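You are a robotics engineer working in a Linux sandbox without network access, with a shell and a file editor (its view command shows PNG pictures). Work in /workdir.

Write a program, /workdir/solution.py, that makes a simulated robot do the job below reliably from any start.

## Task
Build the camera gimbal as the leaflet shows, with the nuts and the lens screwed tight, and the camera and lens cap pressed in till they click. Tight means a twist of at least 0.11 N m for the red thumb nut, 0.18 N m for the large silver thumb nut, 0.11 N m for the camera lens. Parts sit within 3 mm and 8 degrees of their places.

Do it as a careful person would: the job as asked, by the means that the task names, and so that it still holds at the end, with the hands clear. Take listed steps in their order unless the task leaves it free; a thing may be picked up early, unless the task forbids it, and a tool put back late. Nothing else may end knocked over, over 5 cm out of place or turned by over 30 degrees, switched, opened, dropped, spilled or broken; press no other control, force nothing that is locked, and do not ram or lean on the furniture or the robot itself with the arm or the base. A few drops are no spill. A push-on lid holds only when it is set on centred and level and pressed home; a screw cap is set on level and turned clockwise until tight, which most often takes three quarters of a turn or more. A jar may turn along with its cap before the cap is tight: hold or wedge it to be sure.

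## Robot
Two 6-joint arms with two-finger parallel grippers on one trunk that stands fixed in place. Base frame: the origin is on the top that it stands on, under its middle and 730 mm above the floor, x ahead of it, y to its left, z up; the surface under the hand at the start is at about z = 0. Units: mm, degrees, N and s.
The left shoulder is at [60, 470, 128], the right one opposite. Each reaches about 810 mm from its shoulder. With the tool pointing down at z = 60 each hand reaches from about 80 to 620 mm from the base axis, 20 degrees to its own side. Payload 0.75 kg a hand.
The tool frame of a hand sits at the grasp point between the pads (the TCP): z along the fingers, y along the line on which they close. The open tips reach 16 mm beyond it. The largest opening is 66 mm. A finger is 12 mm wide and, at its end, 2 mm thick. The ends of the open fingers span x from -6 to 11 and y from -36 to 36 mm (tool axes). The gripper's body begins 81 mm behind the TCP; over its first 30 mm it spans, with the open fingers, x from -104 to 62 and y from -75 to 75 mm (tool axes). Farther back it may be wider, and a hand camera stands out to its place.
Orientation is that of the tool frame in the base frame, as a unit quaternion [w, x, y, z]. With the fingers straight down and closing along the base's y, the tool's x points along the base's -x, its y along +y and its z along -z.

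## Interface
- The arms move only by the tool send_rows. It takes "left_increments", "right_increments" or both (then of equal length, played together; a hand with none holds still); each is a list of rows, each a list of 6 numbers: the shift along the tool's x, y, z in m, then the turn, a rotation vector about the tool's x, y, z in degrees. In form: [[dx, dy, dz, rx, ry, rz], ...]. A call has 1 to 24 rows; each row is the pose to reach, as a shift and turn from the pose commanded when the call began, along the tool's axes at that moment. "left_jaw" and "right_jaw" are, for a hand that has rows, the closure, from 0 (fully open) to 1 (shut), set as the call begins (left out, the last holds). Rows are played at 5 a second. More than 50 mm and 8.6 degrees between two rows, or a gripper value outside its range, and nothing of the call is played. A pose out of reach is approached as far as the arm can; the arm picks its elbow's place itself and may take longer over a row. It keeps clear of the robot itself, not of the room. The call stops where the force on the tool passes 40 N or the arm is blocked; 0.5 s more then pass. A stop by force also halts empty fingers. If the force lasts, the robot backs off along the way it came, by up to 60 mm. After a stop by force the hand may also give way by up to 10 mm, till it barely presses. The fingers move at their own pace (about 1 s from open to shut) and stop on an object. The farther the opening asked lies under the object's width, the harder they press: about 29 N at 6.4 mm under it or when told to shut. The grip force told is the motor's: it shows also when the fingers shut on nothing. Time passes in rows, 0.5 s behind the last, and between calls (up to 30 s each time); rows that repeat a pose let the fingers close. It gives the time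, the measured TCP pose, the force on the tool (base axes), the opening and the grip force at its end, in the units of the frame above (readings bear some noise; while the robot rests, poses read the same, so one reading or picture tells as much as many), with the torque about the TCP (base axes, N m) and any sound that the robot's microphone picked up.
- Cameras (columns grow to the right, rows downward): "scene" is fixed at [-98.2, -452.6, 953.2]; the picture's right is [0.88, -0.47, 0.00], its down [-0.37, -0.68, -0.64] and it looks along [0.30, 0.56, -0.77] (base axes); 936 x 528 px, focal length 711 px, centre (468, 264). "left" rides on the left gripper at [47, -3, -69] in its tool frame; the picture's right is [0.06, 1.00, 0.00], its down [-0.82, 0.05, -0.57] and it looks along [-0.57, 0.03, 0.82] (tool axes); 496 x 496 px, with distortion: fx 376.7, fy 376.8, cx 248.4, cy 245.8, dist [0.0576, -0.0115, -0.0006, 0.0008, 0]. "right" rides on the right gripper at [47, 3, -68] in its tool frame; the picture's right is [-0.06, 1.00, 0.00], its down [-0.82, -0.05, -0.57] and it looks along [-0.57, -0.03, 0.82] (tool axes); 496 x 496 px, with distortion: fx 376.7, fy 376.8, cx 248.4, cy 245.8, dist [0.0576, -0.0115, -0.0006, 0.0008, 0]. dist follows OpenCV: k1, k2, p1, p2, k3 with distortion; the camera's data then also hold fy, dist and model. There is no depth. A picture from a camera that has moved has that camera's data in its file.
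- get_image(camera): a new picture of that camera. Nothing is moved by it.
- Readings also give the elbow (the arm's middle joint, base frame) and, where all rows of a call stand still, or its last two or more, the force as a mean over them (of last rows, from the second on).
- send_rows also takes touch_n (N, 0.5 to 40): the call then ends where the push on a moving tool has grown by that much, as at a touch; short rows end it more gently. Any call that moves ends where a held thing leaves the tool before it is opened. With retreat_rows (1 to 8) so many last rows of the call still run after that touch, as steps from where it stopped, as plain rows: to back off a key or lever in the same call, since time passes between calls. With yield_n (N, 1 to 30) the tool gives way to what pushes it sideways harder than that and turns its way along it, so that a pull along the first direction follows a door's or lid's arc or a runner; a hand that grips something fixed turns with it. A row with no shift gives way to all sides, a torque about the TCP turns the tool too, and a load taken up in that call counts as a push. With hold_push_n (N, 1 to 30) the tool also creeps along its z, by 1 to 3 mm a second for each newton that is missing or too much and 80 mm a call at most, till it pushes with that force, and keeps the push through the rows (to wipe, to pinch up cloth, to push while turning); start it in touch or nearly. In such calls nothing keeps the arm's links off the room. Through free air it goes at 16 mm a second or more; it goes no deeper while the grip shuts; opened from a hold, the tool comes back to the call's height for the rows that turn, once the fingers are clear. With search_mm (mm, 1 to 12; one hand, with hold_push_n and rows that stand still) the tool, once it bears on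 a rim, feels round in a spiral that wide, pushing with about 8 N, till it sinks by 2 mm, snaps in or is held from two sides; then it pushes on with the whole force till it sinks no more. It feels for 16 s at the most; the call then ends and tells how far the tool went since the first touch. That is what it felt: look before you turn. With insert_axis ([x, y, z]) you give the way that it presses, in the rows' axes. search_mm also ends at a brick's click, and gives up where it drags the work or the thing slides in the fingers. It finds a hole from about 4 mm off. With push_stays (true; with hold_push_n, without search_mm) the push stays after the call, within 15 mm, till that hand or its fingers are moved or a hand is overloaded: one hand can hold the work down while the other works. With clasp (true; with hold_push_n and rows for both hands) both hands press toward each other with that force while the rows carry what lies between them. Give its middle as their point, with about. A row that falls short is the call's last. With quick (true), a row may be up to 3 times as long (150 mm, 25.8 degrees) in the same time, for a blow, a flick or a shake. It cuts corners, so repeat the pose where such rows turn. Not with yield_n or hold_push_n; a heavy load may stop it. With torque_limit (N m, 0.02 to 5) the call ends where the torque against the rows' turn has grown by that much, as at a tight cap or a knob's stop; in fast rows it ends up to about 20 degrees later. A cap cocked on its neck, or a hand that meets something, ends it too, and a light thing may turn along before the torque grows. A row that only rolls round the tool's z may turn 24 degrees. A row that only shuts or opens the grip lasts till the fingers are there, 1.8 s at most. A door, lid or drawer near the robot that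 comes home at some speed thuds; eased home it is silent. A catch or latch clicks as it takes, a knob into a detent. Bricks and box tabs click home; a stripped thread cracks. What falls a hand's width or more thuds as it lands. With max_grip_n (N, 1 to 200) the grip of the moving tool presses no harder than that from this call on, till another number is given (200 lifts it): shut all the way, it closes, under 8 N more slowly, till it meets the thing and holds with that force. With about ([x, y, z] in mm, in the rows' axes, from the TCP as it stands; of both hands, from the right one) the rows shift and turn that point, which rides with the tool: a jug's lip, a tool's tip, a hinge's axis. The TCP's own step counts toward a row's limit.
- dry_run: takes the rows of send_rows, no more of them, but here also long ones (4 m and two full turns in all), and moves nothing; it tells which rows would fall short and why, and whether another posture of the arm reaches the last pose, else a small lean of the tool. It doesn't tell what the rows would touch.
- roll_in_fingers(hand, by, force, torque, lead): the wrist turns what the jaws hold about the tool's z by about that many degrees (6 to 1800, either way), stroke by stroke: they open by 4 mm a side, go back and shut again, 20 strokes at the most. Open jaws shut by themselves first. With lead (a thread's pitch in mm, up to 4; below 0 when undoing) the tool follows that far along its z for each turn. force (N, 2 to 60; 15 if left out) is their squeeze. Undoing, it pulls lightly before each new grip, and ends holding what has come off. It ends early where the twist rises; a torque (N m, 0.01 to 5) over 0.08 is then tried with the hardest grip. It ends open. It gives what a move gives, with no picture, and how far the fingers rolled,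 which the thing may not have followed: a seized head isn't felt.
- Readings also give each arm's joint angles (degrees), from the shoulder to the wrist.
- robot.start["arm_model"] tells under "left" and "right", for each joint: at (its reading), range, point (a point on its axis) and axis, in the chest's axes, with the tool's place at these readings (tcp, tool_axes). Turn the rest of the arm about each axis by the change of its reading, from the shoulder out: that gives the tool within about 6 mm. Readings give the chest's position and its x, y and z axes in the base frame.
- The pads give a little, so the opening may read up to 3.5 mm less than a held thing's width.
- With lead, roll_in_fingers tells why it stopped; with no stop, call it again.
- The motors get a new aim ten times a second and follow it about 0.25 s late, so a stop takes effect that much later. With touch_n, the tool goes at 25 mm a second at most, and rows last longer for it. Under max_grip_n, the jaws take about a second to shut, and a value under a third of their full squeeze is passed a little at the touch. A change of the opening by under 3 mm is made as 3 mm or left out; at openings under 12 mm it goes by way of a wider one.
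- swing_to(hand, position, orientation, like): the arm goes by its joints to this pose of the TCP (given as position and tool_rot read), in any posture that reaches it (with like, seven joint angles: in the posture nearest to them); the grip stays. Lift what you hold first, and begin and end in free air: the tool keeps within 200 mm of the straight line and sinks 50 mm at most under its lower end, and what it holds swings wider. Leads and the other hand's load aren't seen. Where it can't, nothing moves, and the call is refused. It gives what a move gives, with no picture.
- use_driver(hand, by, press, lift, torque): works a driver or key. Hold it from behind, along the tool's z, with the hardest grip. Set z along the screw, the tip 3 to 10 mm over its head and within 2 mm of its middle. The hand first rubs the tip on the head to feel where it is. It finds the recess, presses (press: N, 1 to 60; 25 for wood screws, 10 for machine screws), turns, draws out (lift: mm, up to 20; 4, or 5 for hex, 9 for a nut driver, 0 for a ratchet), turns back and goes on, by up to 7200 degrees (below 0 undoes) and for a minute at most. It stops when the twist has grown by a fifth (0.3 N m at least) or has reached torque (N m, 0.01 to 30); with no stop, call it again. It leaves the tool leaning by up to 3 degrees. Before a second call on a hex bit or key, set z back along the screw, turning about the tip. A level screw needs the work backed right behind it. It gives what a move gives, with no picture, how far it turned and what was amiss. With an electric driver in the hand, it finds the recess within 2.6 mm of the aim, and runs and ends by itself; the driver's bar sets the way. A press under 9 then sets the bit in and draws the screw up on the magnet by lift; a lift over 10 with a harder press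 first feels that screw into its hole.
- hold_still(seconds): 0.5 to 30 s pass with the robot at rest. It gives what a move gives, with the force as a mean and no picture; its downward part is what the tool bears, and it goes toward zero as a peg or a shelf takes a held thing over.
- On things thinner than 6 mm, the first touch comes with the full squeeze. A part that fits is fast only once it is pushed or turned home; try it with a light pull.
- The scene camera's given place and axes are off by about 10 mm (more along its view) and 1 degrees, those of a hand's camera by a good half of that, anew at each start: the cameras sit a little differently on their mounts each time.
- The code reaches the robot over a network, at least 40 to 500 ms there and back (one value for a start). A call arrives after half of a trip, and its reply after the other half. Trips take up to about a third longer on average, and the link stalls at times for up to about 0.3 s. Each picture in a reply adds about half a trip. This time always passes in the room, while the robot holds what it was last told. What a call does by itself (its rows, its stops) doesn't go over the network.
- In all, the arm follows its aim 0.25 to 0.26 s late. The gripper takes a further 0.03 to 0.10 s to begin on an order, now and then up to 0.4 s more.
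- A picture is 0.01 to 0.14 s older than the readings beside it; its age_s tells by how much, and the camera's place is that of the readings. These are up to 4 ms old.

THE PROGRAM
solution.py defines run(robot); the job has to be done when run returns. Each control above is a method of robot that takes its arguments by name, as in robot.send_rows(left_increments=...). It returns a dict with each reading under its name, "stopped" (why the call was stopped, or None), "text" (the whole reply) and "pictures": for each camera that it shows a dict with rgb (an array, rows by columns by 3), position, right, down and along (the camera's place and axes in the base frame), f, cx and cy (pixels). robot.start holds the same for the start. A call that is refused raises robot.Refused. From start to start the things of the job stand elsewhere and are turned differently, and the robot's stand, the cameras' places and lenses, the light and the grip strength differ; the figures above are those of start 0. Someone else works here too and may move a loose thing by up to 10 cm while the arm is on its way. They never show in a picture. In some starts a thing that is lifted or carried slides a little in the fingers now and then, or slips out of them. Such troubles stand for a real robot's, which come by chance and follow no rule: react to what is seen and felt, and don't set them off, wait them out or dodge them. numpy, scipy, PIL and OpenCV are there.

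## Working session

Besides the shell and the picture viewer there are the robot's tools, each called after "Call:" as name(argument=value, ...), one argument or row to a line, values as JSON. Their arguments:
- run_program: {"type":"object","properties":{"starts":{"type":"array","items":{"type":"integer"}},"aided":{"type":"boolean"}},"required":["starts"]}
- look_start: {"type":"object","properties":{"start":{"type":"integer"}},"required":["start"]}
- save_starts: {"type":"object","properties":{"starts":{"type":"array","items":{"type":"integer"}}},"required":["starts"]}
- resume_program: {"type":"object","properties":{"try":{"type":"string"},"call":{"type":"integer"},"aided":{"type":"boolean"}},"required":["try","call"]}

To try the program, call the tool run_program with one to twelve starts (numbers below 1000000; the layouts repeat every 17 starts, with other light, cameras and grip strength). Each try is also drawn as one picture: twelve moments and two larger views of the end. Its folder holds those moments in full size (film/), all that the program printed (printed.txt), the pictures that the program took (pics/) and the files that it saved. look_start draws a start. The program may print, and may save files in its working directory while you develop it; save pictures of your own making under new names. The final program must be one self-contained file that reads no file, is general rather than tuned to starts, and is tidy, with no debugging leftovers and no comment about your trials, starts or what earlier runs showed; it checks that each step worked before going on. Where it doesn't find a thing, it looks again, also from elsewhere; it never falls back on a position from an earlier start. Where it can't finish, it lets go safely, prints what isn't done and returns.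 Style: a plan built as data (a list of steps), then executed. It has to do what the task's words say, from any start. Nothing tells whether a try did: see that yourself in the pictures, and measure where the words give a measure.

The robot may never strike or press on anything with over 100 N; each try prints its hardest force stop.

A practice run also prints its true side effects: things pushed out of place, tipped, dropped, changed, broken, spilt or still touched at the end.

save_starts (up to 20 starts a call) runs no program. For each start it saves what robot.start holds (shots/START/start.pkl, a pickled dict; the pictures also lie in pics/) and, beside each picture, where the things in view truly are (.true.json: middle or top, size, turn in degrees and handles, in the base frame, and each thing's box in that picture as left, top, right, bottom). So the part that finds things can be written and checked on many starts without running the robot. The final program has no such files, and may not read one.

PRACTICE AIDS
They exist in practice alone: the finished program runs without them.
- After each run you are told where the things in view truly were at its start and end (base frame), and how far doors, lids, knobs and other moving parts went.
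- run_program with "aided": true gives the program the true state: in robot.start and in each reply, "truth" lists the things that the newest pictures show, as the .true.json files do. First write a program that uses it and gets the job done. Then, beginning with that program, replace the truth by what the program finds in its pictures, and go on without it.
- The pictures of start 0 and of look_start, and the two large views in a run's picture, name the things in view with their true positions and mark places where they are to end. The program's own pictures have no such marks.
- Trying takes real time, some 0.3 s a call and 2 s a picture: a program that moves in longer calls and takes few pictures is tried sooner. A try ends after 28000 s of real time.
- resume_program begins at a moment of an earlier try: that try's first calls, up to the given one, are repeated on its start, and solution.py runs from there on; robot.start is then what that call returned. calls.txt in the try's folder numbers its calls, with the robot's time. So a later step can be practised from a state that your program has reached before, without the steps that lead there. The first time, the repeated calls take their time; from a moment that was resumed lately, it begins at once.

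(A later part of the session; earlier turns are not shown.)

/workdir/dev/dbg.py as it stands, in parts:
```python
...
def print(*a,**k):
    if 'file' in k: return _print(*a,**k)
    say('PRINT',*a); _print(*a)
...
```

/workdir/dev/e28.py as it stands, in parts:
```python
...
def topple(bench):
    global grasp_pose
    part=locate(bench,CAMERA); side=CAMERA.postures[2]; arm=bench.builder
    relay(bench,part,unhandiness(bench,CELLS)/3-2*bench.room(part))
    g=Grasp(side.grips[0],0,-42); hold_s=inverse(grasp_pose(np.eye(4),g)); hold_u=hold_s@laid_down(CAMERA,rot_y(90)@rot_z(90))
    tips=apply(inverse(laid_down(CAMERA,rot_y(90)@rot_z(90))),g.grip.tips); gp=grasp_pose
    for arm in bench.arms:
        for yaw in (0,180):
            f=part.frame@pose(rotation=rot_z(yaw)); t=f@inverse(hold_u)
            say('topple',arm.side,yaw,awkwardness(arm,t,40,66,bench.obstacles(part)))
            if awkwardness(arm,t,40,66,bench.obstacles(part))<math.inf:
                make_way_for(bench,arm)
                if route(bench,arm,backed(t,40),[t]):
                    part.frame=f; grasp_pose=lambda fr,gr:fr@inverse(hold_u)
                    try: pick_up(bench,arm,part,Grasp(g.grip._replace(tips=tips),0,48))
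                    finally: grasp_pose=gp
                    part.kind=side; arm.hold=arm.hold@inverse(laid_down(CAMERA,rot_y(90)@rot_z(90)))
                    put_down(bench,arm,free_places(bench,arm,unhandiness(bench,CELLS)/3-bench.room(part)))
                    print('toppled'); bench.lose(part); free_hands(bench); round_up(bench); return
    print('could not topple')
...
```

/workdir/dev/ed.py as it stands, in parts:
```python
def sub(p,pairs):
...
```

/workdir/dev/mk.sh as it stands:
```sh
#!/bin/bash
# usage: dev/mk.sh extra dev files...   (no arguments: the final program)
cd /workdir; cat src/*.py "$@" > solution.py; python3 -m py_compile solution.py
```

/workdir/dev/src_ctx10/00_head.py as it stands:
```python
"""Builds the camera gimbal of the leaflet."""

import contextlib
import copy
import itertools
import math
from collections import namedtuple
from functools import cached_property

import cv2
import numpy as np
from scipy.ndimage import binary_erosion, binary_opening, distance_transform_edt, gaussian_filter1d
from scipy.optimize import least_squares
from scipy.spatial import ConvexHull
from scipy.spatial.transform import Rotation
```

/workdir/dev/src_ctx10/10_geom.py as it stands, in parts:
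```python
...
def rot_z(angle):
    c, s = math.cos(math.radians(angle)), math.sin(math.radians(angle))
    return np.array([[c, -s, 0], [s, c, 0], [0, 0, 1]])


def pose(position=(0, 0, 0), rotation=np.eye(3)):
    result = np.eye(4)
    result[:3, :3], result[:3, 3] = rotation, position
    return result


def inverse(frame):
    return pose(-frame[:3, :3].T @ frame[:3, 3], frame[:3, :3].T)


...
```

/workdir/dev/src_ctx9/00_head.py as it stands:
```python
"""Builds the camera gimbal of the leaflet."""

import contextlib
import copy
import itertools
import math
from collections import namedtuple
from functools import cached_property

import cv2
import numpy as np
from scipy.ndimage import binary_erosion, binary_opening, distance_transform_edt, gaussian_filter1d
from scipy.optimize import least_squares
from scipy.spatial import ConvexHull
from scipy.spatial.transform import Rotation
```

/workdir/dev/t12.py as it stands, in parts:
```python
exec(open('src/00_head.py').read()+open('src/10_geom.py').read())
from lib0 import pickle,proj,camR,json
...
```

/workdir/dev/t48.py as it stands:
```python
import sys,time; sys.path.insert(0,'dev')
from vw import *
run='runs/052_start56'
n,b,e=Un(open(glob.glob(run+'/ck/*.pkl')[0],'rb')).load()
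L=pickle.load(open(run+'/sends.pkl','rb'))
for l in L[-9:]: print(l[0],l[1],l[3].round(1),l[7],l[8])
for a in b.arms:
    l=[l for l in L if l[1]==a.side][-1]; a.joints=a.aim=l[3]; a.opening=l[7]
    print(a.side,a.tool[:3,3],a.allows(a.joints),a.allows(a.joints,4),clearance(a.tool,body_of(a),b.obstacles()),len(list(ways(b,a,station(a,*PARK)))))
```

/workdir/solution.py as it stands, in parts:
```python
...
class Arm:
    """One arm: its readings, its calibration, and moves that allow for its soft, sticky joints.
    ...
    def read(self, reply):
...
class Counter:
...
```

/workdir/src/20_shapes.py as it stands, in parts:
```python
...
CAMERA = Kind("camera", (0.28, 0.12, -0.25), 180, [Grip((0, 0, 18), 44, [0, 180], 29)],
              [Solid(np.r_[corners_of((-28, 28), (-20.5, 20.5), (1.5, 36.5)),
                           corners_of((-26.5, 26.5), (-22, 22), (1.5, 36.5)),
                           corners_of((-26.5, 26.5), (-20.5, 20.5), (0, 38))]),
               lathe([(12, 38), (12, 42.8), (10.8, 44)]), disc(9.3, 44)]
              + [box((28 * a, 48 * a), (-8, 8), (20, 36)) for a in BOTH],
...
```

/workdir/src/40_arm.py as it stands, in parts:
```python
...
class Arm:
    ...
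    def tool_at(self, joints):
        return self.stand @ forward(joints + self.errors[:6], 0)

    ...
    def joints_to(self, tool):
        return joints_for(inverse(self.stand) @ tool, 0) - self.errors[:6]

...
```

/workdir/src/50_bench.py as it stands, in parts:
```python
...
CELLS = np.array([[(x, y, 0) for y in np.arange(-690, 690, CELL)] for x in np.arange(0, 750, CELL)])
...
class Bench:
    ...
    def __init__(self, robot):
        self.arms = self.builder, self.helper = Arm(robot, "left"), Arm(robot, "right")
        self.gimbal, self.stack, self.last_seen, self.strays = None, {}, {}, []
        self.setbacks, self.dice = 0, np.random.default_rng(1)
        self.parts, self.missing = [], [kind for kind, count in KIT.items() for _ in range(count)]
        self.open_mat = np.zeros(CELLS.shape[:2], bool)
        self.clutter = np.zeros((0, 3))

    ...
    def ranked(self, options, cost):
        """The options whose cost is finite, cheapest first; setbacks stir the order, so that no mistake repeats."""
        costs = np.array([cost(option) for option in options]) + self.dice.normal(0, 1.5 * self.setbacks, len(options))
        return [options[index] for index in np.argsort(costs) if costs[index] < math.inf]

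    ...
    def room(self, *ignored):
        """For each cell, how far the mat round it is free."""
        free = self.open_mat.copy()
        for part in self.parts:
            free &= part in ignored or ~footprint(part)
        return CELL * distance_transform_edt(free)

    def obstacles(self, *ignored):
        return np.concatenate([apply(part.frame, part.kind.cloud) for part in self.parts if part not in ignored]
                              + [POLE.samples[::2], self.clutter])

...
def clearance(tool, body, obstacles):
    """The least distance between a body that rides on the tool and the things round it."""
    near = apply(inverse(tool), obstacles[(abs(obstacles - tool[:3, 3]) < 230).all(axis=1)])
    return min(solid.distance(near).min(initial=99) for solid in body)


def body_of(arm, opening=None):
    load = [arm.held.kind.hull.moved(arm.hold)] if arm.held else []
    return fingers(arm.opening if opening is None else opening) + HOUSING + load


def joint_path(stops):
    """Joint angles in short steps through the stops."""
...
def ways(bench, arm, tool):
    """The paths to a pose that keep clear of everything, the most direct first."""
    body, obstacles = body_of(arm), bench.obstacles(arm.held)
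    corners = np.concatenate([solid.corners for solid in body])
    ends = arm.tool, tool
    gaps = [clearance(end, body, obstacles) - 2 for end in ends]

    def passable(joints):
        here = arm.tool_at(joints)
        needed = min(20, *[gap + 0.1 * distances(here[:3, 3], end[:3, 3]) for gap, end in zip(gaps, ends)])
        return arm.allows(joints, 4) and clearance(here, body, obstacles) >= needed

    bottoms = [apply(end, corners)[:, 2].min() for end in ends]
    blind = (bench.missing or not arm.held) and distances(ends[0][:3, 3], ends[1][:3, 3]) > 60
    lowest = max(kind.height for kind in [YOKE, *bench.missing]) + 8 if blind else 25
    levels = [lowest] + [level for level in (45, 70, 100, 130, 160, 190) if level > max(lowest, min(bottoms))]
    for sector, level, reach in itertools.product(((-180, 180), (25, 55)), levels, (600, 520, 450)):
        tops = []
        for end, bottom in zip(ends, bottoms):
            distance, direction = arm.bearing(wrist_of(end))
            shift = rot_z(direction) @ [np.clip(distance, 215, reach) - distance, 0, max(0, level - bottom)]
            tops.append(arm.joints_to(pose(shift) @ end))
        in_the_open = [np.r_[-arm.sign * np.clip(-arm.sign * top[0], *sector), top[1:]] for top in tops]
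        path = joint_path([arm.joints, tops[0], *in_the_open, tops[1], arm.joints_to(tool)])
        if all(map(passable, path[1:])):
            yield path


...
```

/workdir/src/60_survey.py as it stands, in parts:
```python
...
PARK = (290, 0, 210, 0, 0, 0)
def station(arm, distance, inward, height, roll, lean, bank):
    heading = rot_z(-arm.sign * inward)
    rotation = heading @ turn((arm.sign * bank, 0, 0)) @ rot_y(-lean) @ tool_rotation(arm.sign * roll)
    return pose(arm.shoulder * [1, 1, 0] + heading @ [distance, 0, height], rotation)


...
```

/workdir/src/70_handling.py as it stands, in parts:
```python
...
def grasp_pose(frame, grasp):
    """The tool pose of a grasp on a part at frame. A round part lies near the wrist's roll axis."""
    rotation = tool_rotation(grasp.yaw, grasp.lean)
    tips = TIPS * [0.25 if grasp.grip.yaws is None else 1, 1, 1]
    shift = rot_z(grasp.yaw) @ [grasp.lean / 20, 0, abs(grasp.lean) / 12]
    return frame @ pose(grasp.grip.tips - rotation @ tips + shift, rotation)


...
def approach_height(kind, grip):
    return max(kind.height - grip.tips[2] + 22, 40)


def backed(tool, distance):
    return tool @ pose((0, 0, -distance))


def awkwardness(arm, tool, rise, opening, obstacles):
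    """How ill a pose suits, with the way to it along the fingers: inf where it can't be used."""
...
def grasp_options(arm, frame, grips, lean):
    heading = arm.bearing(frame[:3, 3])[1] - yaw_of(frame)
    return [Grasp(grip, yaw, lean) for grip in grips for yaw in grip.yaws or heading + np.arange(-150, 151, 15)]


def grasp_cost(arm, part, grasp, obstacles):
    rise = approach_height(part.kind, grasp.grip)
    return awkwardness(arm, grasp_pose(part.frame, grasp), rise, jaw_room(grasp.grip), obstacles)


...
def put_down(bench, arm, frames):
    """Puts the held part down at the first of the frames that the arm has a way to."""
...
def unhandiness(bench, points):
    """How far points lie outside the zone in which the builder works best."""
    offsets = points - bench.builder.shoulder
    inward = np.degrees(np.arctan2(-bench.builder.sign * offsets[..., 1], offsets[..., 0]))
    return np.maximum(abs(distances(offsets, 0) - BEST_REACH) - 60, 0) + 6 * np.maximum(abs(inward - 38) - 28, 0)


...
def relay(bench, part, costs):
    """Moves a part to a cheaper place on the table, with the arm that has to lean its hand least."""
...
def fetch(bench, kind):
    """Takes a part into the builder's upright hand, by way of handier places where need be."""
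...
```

```bash
cd /workdir && cat >> dev/t48.py <<'E'
a=b.builder; cam=[p for p in b.parts if p.kind is CAMERA][0]; cam.frame=pose((337,-6,0),rot_z(60)); here=a.joints
for lean in (0,15):
  for g in grasp_options(a,cam.frame,CAMERA.grips,lean):
    c=grasp_cost(a,cam,g,b.obstacles(cam))
    if c<math.inf:
        t=backed(grasp_pose(cam.frame,g),approach_height(CAMERA,g.grip)); a.joints=here; n1=len(list(ways(b,a,t)))
        a.joints=a.joints_to(station(a,*PARK)); W=list(ways(b,a,t)); print(g.yaw,lean,c,n1,len(W),a.joints_to(t).round(),clearance(t,body_of(a),b.obstacles()))
        if W and not n1:
            for q in W[0]: print('   ',q.round(),a.tool_at(q)[:3,3].round(),round(clearance(a.tool_at(q),body_of(a),b.obstacles())))
E
python3 dev/t48.py | tail -n +12
```

```text
0 0 3.0884566690287514 4 23 [ -61.   44.   51.    5.   86. -123.] 22.000000000000007
180 0 0.9247221191102195 0 24 [-62.  45.  49.   5.  86.  56.] 21.999999999999993
    [ -6. -11. 105.   5.  85.   0.] [366. 449. 209.] 44
    [-10.  -7. 102.   5.  85.   4.] [381. 425. 206.] 55
    [-14.  -4.  99.   5.  84.   8.] [394. 399. 203.] 68
    [-18.  -1.  96.   5.  84.  12.] [405. 371. 199.] 83
    [-22.   3.  93.   5.  84.  16.] [413. 342. 193.] 83
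    [-26.   6.  90.   5.  84.  20.] [418. 311. 187.] 64
    [-30.   9.  87.   5.  83.  24.] [420. 278. 180.] 33
    [-34.  13.  84.   5.  83.  28.] [419. 245. 172.] 29
    [-38.  16.  81.   5.  83.  32.] [415. 212. 163.] 36
    [-42.  19.  78.   5.  82.  36.] [408. 178. 153.] 42
    [-46.  23.  75.   5.  82.  40.] [397. 144. 142.] 57
    [-50.  26.  72.   5.  82.  44.] [382. 111. 130.] 65
    [-54.  29.  69.   5.  81.  48.] [365.  79. 117.] 55
    [-58.  33.  66.   5.  81.  52.] [344.  48. 104.] 42
    [-62.  36.  64.   5.  81.  56.] [319.  19.  90.] 30
    [-62.  39.  59.   5.  83.  56.] [325.   9.  88.] 28
    [-62.  42.  54.   5.  85.  56.] [331.  -0.  85.] 25
    [-62.  45.  49.   5.  86.  56.] [335.  -9.  82.] 22
180 15 1.2305676641106391 0 30 [-55.  37.  65.  -9.  73.  66.] 22.607896759729122
    [ -6. -10. 105.   4.  85.   1.] [369. 446. 208.] 43
    [-10.  -7. 102.   3.  84.   6.] [386. 419. 206.] 55
    [-13.  -3.  99.   2.  83.  11.] [401. 390. 202.] 69
    [-17.   0.  96.   1.  82.  16.] [413. 359. 197.] 84
    [-21.   4.  92.  -0.  81.  21.] [422. 326. 191.] 76
    [-25.   8.  89.  -1.  81.  26.] [428. 291. 184.] 47
    [-29.  11.  86.  -2.  80.  31.] [430. 256. 175.] 22
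    [-32.  15.  83.  -3.  79.  36.] [429. 219. 166.] 27
    [-36.  18.  80.  -4.  78.  41.] [424. 182. 156.] 35
    [-40.  22.  76.  -5.  78.  46.] [416. 145. 145.] 46
    [-44.  26.  73.  -6.  77.  51.] [403. 108. 133.] 43
    [-48.  29.  70.  -7.  76.  56.] [387.  73. 120.] 42
    [-51.  33.  67.  -8.  75.  61.] [367.  38. 106.] 42
    [-55.  36.  64.  -9.  74.  66.] [343.   5.  92.] 30
    [-55.  37.  65.  -9.  73.  66.] [343.   5.  82.] 23
```

```bash
cd /workdir && python3 - <<'E'
import sys; sys.path.insert(0,'dev')
from ed import sub
sub('src/50_bench.py',[
('''    for sector, level, reach in itertools.product(((-180, 180), (25, 55)), levels, (600, 520, 450)):
''','''    for detour, level, reach in itertools.product(range(3), levels, (600, 520, 450)):
'''),
('''        in_the_open = [np.r_[-arm.sign * np.clip(-arm.sign * top[0], *sector), top[1:]] for top in tops]
        path = joint_path([arm.joints, tops[0], *in_the_open, tops[1], arm.joints_to(tool)])
''','''        in_the_open = [np.r_[-arm.sign * np.clip(-arm.sign * top[0], 25, 55), top[1:]] for top in tops]
        between = ([], in_the_open, [arm.joints_to(station(arm, *PARK))])[detour]
        path = joint_path([arm.joints, tops[0], *between, tops[1], arm.joints_to(tool)])
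''')])
sub('dev/e28.py',[('''    relay(bench,part,unhandiness(bench,CELLS)/3-2*bench.room(part))
''',''),
('''    for arm in bench.arms:
        for yaw in (0,180):''','''    fetch(bench,CAMERA); obs=bench.obstacles(part); room=bench.room(part)
    pts=CELLS[room>75]; pts=pts[np.argsort(unhandiness(bench,pts)-room[room>75]/3)][:300:6]
    F=[pose(p,rot_z(y)) for p in pts for y in range(0,360,20)]
    put_down(bench,arm,bench.ranked(F,lambda f:awkwardness(arm,f@inverse(arm.hold),40,60,obs)+min(awkwardness(arm,f@pose(rotation=rot_z(y))@inverse(hold_u),40,66,obs) for y in (0,180))))
    for arm in bench.arms:
        for yaw in (0,180):''')])
E
python3 dev/t48.py | tail -n +12 | grep -v "^    "; dev/mk.sh dev/dbg.py dev/e28.py; timeout 560 python3 dev/fake.py 0 1 2 3 4 5 6 7 8 2>&1 | cut -c1-150
```

```text
0 0 3.0884566690287514 14 33 [ -61.   44.   51.    5.   86. -123.] 22.000000000000007
180 0 0.9247221191102195 11 35 [-62.  45.  49.   5.  86.  56.] 21.999999999999993
180 15 1.2305676641106391 15 45 [-55.  37.  65.  -9.  73.  66.] 22.607896759729122
Traceback (most recent call last):
  File "/workdir/dev/fake.py", line 57, in <module>
    b=load(s); EV.clear(); t=time.process_time(); TRIES=3; ok=True
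  File "/workdir/dev/fake.py", line 15, in load
    f=min(fs,key=lambda p:int(os.path.basename(p)[:-4]))
ValueError: min() iterable argument is empty
```

Call:
run_program(
  starts=[55,56],
  aided=true,
)

```text
start 55: the program ran to its end; ended at 794 s after 446 calls; force stops 0; side effects: none; picture: runs/053_start55/film.png
truly, at the start (base frame, mm): gimbal mounting plate middle [377.0, -33.0, 24.0], turned 89.0 degrees; tall blue damper middle [218.0, 42.0, 8.0], turned 66.0 degrees; short white damper middle [440.0, 173.0, 6.0], turned -178.0 degrees; tall blue damper middle [286.0, -12.0, 8.0], turned -134.0 degrees; short white damper middle [157.0, 53.0, 6.0], turned 142.0 degrees; tall blue damper middle [280.0, 386.0, 8.0], turned -144.0 degrees; short white damper middle [251.0, 118.0, 6.0], turned -149.0 degrees; tall blue damper middle [132.0, 277.0, 8.0], turned 129.0 degrees; short white damper middle [393.0, 283.0, 6.0], turned -42.0 degrees; floating plate middle [351.0, 139.0, 20.0], turned 96.0 degrees; pan motor middle [76.0, -220.0, 10.0], turned -173.0 degrees; gimbal yoke middle [212.0, -134.0, 33.0], turned -48.0 degrees; red thumb nut middle [275.0, 432.0, 6.0], turned -136.0 degrees; red thumb nut middle [262.0, 321.0, 6.0], turned -106.0 degrees; red thumb nut middle [202.0, 305.0, 6.0], turned -141.0 degrees; red thumb nut middle [186.0, 197.0, 6.0], turned 30.0 degrees
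truly, at the end (base frame, mm): gimbal mounting plate middle [377.0, -33.0, 24.0], turned 89.0 degrees; tall blue damper middle [218.0, 42.0, 8.0], turned 66.0 degrees; short white damper middle [440.0, 173.0, 6.0], turned -178.0 degrees; tall blue damper middle [286.0, -12.0, 8.0], turned -134.0 degrees; short white damper middle [157.0, 53.0, 6.0], turned 142.0 degrees; tall blue damper middle [280.0, 386.0, 8.0], turned -144.0 degrees; short white damper middle [251.0, 118.0, 6.0], turned -149.0 degrees; tall blue damper middle [132.0, 277.0, 8.0], turned 129.0 degrees; short white damper middle [393.0, 283.0, 6.0], turned -42.0 degrees; floating plate middle [351.0, 139.0, 20.0], turned 96.0 degrees; pan motor middle [76.0, -220.0, 10.0], turned -173.0 degrees; gimbal yoke middle [212.0, -134.0, 33.0], turned -48.0 degrees; red thumb nut middle [275.0, 432.0, 6.0], turned -136.0 degrees; red thumb nut middle [262.0, 321.0, 6.0], turned -106.0 degrees; red thumb nut middle [202.0, 305.0, 6.0], turned -141.0 degrees; red thumb nut middle [186.0, 197.0, 6.0], turned 30.0 degrees
toppled
fetched camera
toppled
fetched camera

start 56: the program ran to its end; ended at 668 s after 399 calls; force stops 0; side effects: none; picture: runs/053_start56/film.png
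truly, at the start (base frame, mm): gimbal mounting plate middle [257.0, 59.0, 24.0], turned 63.0 degrees; tall blue damper middle [384.0, 151.0, 8.0], turned 122.0 degrees; short white damper middle [259.0, -100.0, 6.0], turned -175.0 degrees; tall blue damper middle [135.0, -33.0, 8.0], turned -17.0 degrees; short white damper middle [435.0, -7.0, 6.0], turned 161.0 degrees; tall blue damper middle [151.0, 141.0, 8.0], turned 125.0 degrees; short white damper middle [153.0, 335.0, 6.0], turned -170.0 degrees; tall blue damper middle [78.0, 103.0, 8.0], turned -72.0 degrees; short white damper middle [198.0, 210.0, 6.0], turned -34.0 degrees; floating plate middle [364.0, 364.0, 20.0], turned 51.0 degrees; pan motor middle [237.0, -198.0, 10.0], turned -2.0 degrees; gimbal yoke middle [519.0, -304.0, 33.0], turned -38.0 degrees; red thumb nut middle [410.0, 106.0, 6.0], turned -107.0 degrees; red thumb nut middle [287.0, 187.0, 6.0], turned 99.0 degrees; red thumb nut middle [208.0, 421.0, 6.0], turned 147.0 degrees; red thumb nut middle [133.0, 212.0, 6.0], turned 55.0 degrees
truly, at the end (base frame, mm): gimbal mounting plate middle [257.0, 59.0, 24.0], turned 63.0 degrees; tall blue damper middle [384.0, 151.0, 8.0], turned 122.0 degrees; short white damper middle [259.0, -100.0, 6.0], turned -175.0 degrees; tall blue damper middle [135.0, -33.0, 8.0], turned -17.0 degrees; short white damper middle [435.0, -7.0, 6.0], turned 161.0 degrees; tall blue damper middle [151.0, 141.0, 8.0], turned 125.0 degrees; short white damper middle [153.0, 335.0, 6.0], turned -170.0 degrees; tall blue damper middle [78.0, 103.0, 8.0], turned -72.0 degrees; short white damper middle [198.0, 210.0, 6.0], turned -34.0 degrees; floating plate middle [364.0, 364.0, 20.0], turned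 51.0 degrees; pan motor middle [237.0, -198.0, 10.0], turned -2.0 degrees; gimbal yoke middle [519.0, -304.0, 33.0], turned -38.0 degrees; red thumb nut middle [410.0, 106.0, 6.0], turned -107.0 degrees; red thumb nut middle [287.0, 187.0, 6.0], turned 99.0 degrees; red thumb nut middle [208.0, 421.0, 6.0], turned 147.0 degrees; red thumb nut middle [133.0, 212.0, 6.0], turned 55.0 degrees
toppled
fetched camera
toppled
fetched camera
```

```bash
cd /workdir; grep -h "found\|PRINT\|picked" runs/053_start55/log.txt | cut -c1-130; sed -n 10,16p dev/fake.py | cut -c1-200; dev/mk.sh && wc -l solution.py && python3 - <<'E'
import ast,re,collections
src=open('/workdir/solution.py').read(); t=ast.parse(src)
names=collections.Counter(re.findall(r'[A-Za-z_]\w*',src))
print('used once:',[n for n,c in names.items() if c==1 and any(isinstance(x,(ast.FunctionDef,ast.ClassDef)) and x.name==n or isinstance(x,ast.Name) and x.id==n and isinstance(x.ctx,ast.Store) or isinstance(x,ast.alias) and x.name==n or isinstance(x,ast.Attribute) and x.attr==n and isinstance(x.ctx,ast.Store) for x in ast.walk(t))])
for f in ast.walk(t):
    if isinstance(f,ast.FunctionDef):
        st={x.id for x in ast.walk(f) if isinstance(x,ast.Name) and isinstance(x.ctx,ast.Store)}|{a.arg for a in f.args.args}
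        ld={x.id for x in ast.walk(f) if isinstance(x,ast.Name) and isinstance(x.ctx,ast.Load)}
        if st-ld-{'_','self'}: print(f.name,st-ld)
E
grep -n "#" solution.py | grep -v "# -----" | cut -c1-170
```

```text
[165 278s]  picked camera by right lean 0 at [ 222. -349.] tcp [ 221.26 -354.48   63.54] tilt 0.3 q6 105 w 43.5 Fz -5.3 Mz -0.01 p
[195 332s]  picked camera by left lean 15 at [192.  -7.] tcp [192.59  -5.81  59.78] tilt 15.0 q6 132 w 43.5 Fz -2.9 Mz -0.01 part 
[219 369s]  picked camera by left lean 0 at [446. 402.] tcp [446.53 401.31  61.35] tilt 0.7 q6 10 w 43.5 Fz -5.3 Mz -0.03 part [44
[238 404s]  picked camera by left lean 48 at [365. 434.] tcp [355.8  412.04  47.97] tilt 47.3 q6 -139 w 55.4 Fz -4.0 Mz -0.08 part
[249 424s] PRINT toppled
[267 460s]   found camera/2 [502. 412.  22.] yaw -119 true []
[280 488s]  picked camera by left lean -42 at [502. 412.] tcp [500.25 413.71  70.83] tilt 41.4 q6 69 w 55.4 Fz -3.8 Mz -0.08 part 
[302 524s]  picked camera by left lean 0 at [502. 410.] tcp [503.74 408.13  61.03] tilt 0.4 q6 32 w 43.5 Fz -4.3 Mz -0.05 part [50
[302 524s] PRINT fetched camera
[329 574s]   found camera [502. 414.  22.] yaw -0 true []
[341 602s]  picked camera by left lean 0 at [502. 414.] tcp [504.65 414.77  60.41] tilt 0.6 q6 -7 w 43.5 Fz -4.1 Mz 0.01 part [501
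[360 637s]  picked camera by left lean 48 at [364. 434.] tcp [355.08 411.77  47.79] tilt 47.3 q6 -138 w 55.4 Fz -5.4 Mz -0.09 part
[371 656s] PRINT toppled
[389 692s]   found camera/2 [502. 413.  22.] yaw -119 true []
[401 718s]  picked camera by left lean -42 at [502. 412.] tcp [501.38 412.14  72.1 ] tilt 41.5 q6 69 w 55.4 Fz -4.5 Mz -0.08 part 
[422 752s]  picked camera by left lean 0 at [502. 411.] tcp [503.26 408.03  59.45] tilt 0.4 q6 32 w 43.5 Fz -3.5 Mz 0.01 part [499
[422 752s] PRINT fetched camera
[446 794s]   found camera [504. 414.  22.] yaw -0 true []
    def find_class(s,m,n): return globals()[n] if n in('Bench','Arm','Part','Kind','Solid','Grip') else super().find_class(m,n)
def load(s):
    fs=[]
    for pat in [f'0{r}_start{s}' for r in range(60,41,-1)]:
        fs=fs or [f for f in glob.glob(f'/workdir/runs/{pat}/ck/*.pkl')]
    f=min(fs,key=lambda p:int(os.path.basename(p)[:-4]))
    n,b,e=Un(open(f,'rb')).load()
1917 solution.py
used once: ['numpy', 'least_squares', 'helper']
18:# Millimetres and degrees throughout; a pose is a 4x4 matrix.
230:# Where the fingertips take a part: their middle, the width between them and the hand's
231:# yaws (None: any), all in the part's frame, and the squeeze in N.
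348:# The hand, in the tool frame.
606:ELBOW_ROOM = 65.0  # how far the elbow may stick out sideways
608:STIFFNESS = 4900.0  # N mm per degree, at shoulder and elbow
609:GENTLE = 16  # N, a touch that stands out from the joints' friction
869:        if part.kind.upright.grips is BASE.grips:  # the mounting plate, with whatever is built on it
907:        # Space that is only seen against other things can't be carved. So shallow things count as low,
908:        # deep ones as no steeper than a leaning board, and what lies beside the mat as a wall.
1003:# The hand's distance, inward direction and height from the shoulder's foot; its roll, lean and bank.
1614:# Where a part goes on the mounting plate: its axis, the heights of its foot at which it can catch,
1615:# and the one at which it comes to rest. The hand aims by the edges inside mark, which it sees from
1616:# peek (ahead, aside and above); with no peek the part hides them, and the hand looks beforehand.
1727:        if down or not grips_well(arm, arm.grip):  # what slips out here may well land in its place
```

```bash
cd /workdir && python3 - <<'E'
import sys; sys.path.insert(0,'dev')
from ed import sub
sub('src/00_head.py',[('from scipy.optimize import least_squares\n',''),
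('"""Builds the camera gimbal of the leaflet."""','''"""Builds the camera gimbal of the leaflet.

Both hand cameras survey the table, which also calibrates the arms. The left hand then builds the
gimbal step by step (see make_plan), while the right one passes it the parts that lie out of its
reach. Every step checks its result, and is begun afresh if a part has moved, slipped or fallen.
"""''')])
sub('src/50_bench.py',[('''        self.arms = self.builder, self.helper = Arm(robot, "left"), Arm(robot, "right")
''','''        self.builder = Arm(robot, "left")
        self.arms = self.builder, Arm(robot, "right")
''')])
E
grep -n "helper\|least_squares" dev/dbg.py dev/fake.py dev/vw.py dev/e23.py | head -3; dev/mk.sh && cp solution.py dev/final_v1.py && tail -5 solution.py
```

```text
def run(robot):
    bench, plan, failures = Bench(robot), make_plan(), (Setback, robot.Refused, ValueError)
    undone = list(itertools.dropwhile(lambda step: attempt(bench, step, failures), plan))
    attempt(bench, Step("take the hands away", withdraw, []), failures)
    print("Not done: " + "; ".join(step.text for step in undone) if undone else "The gimbal is built.")
```

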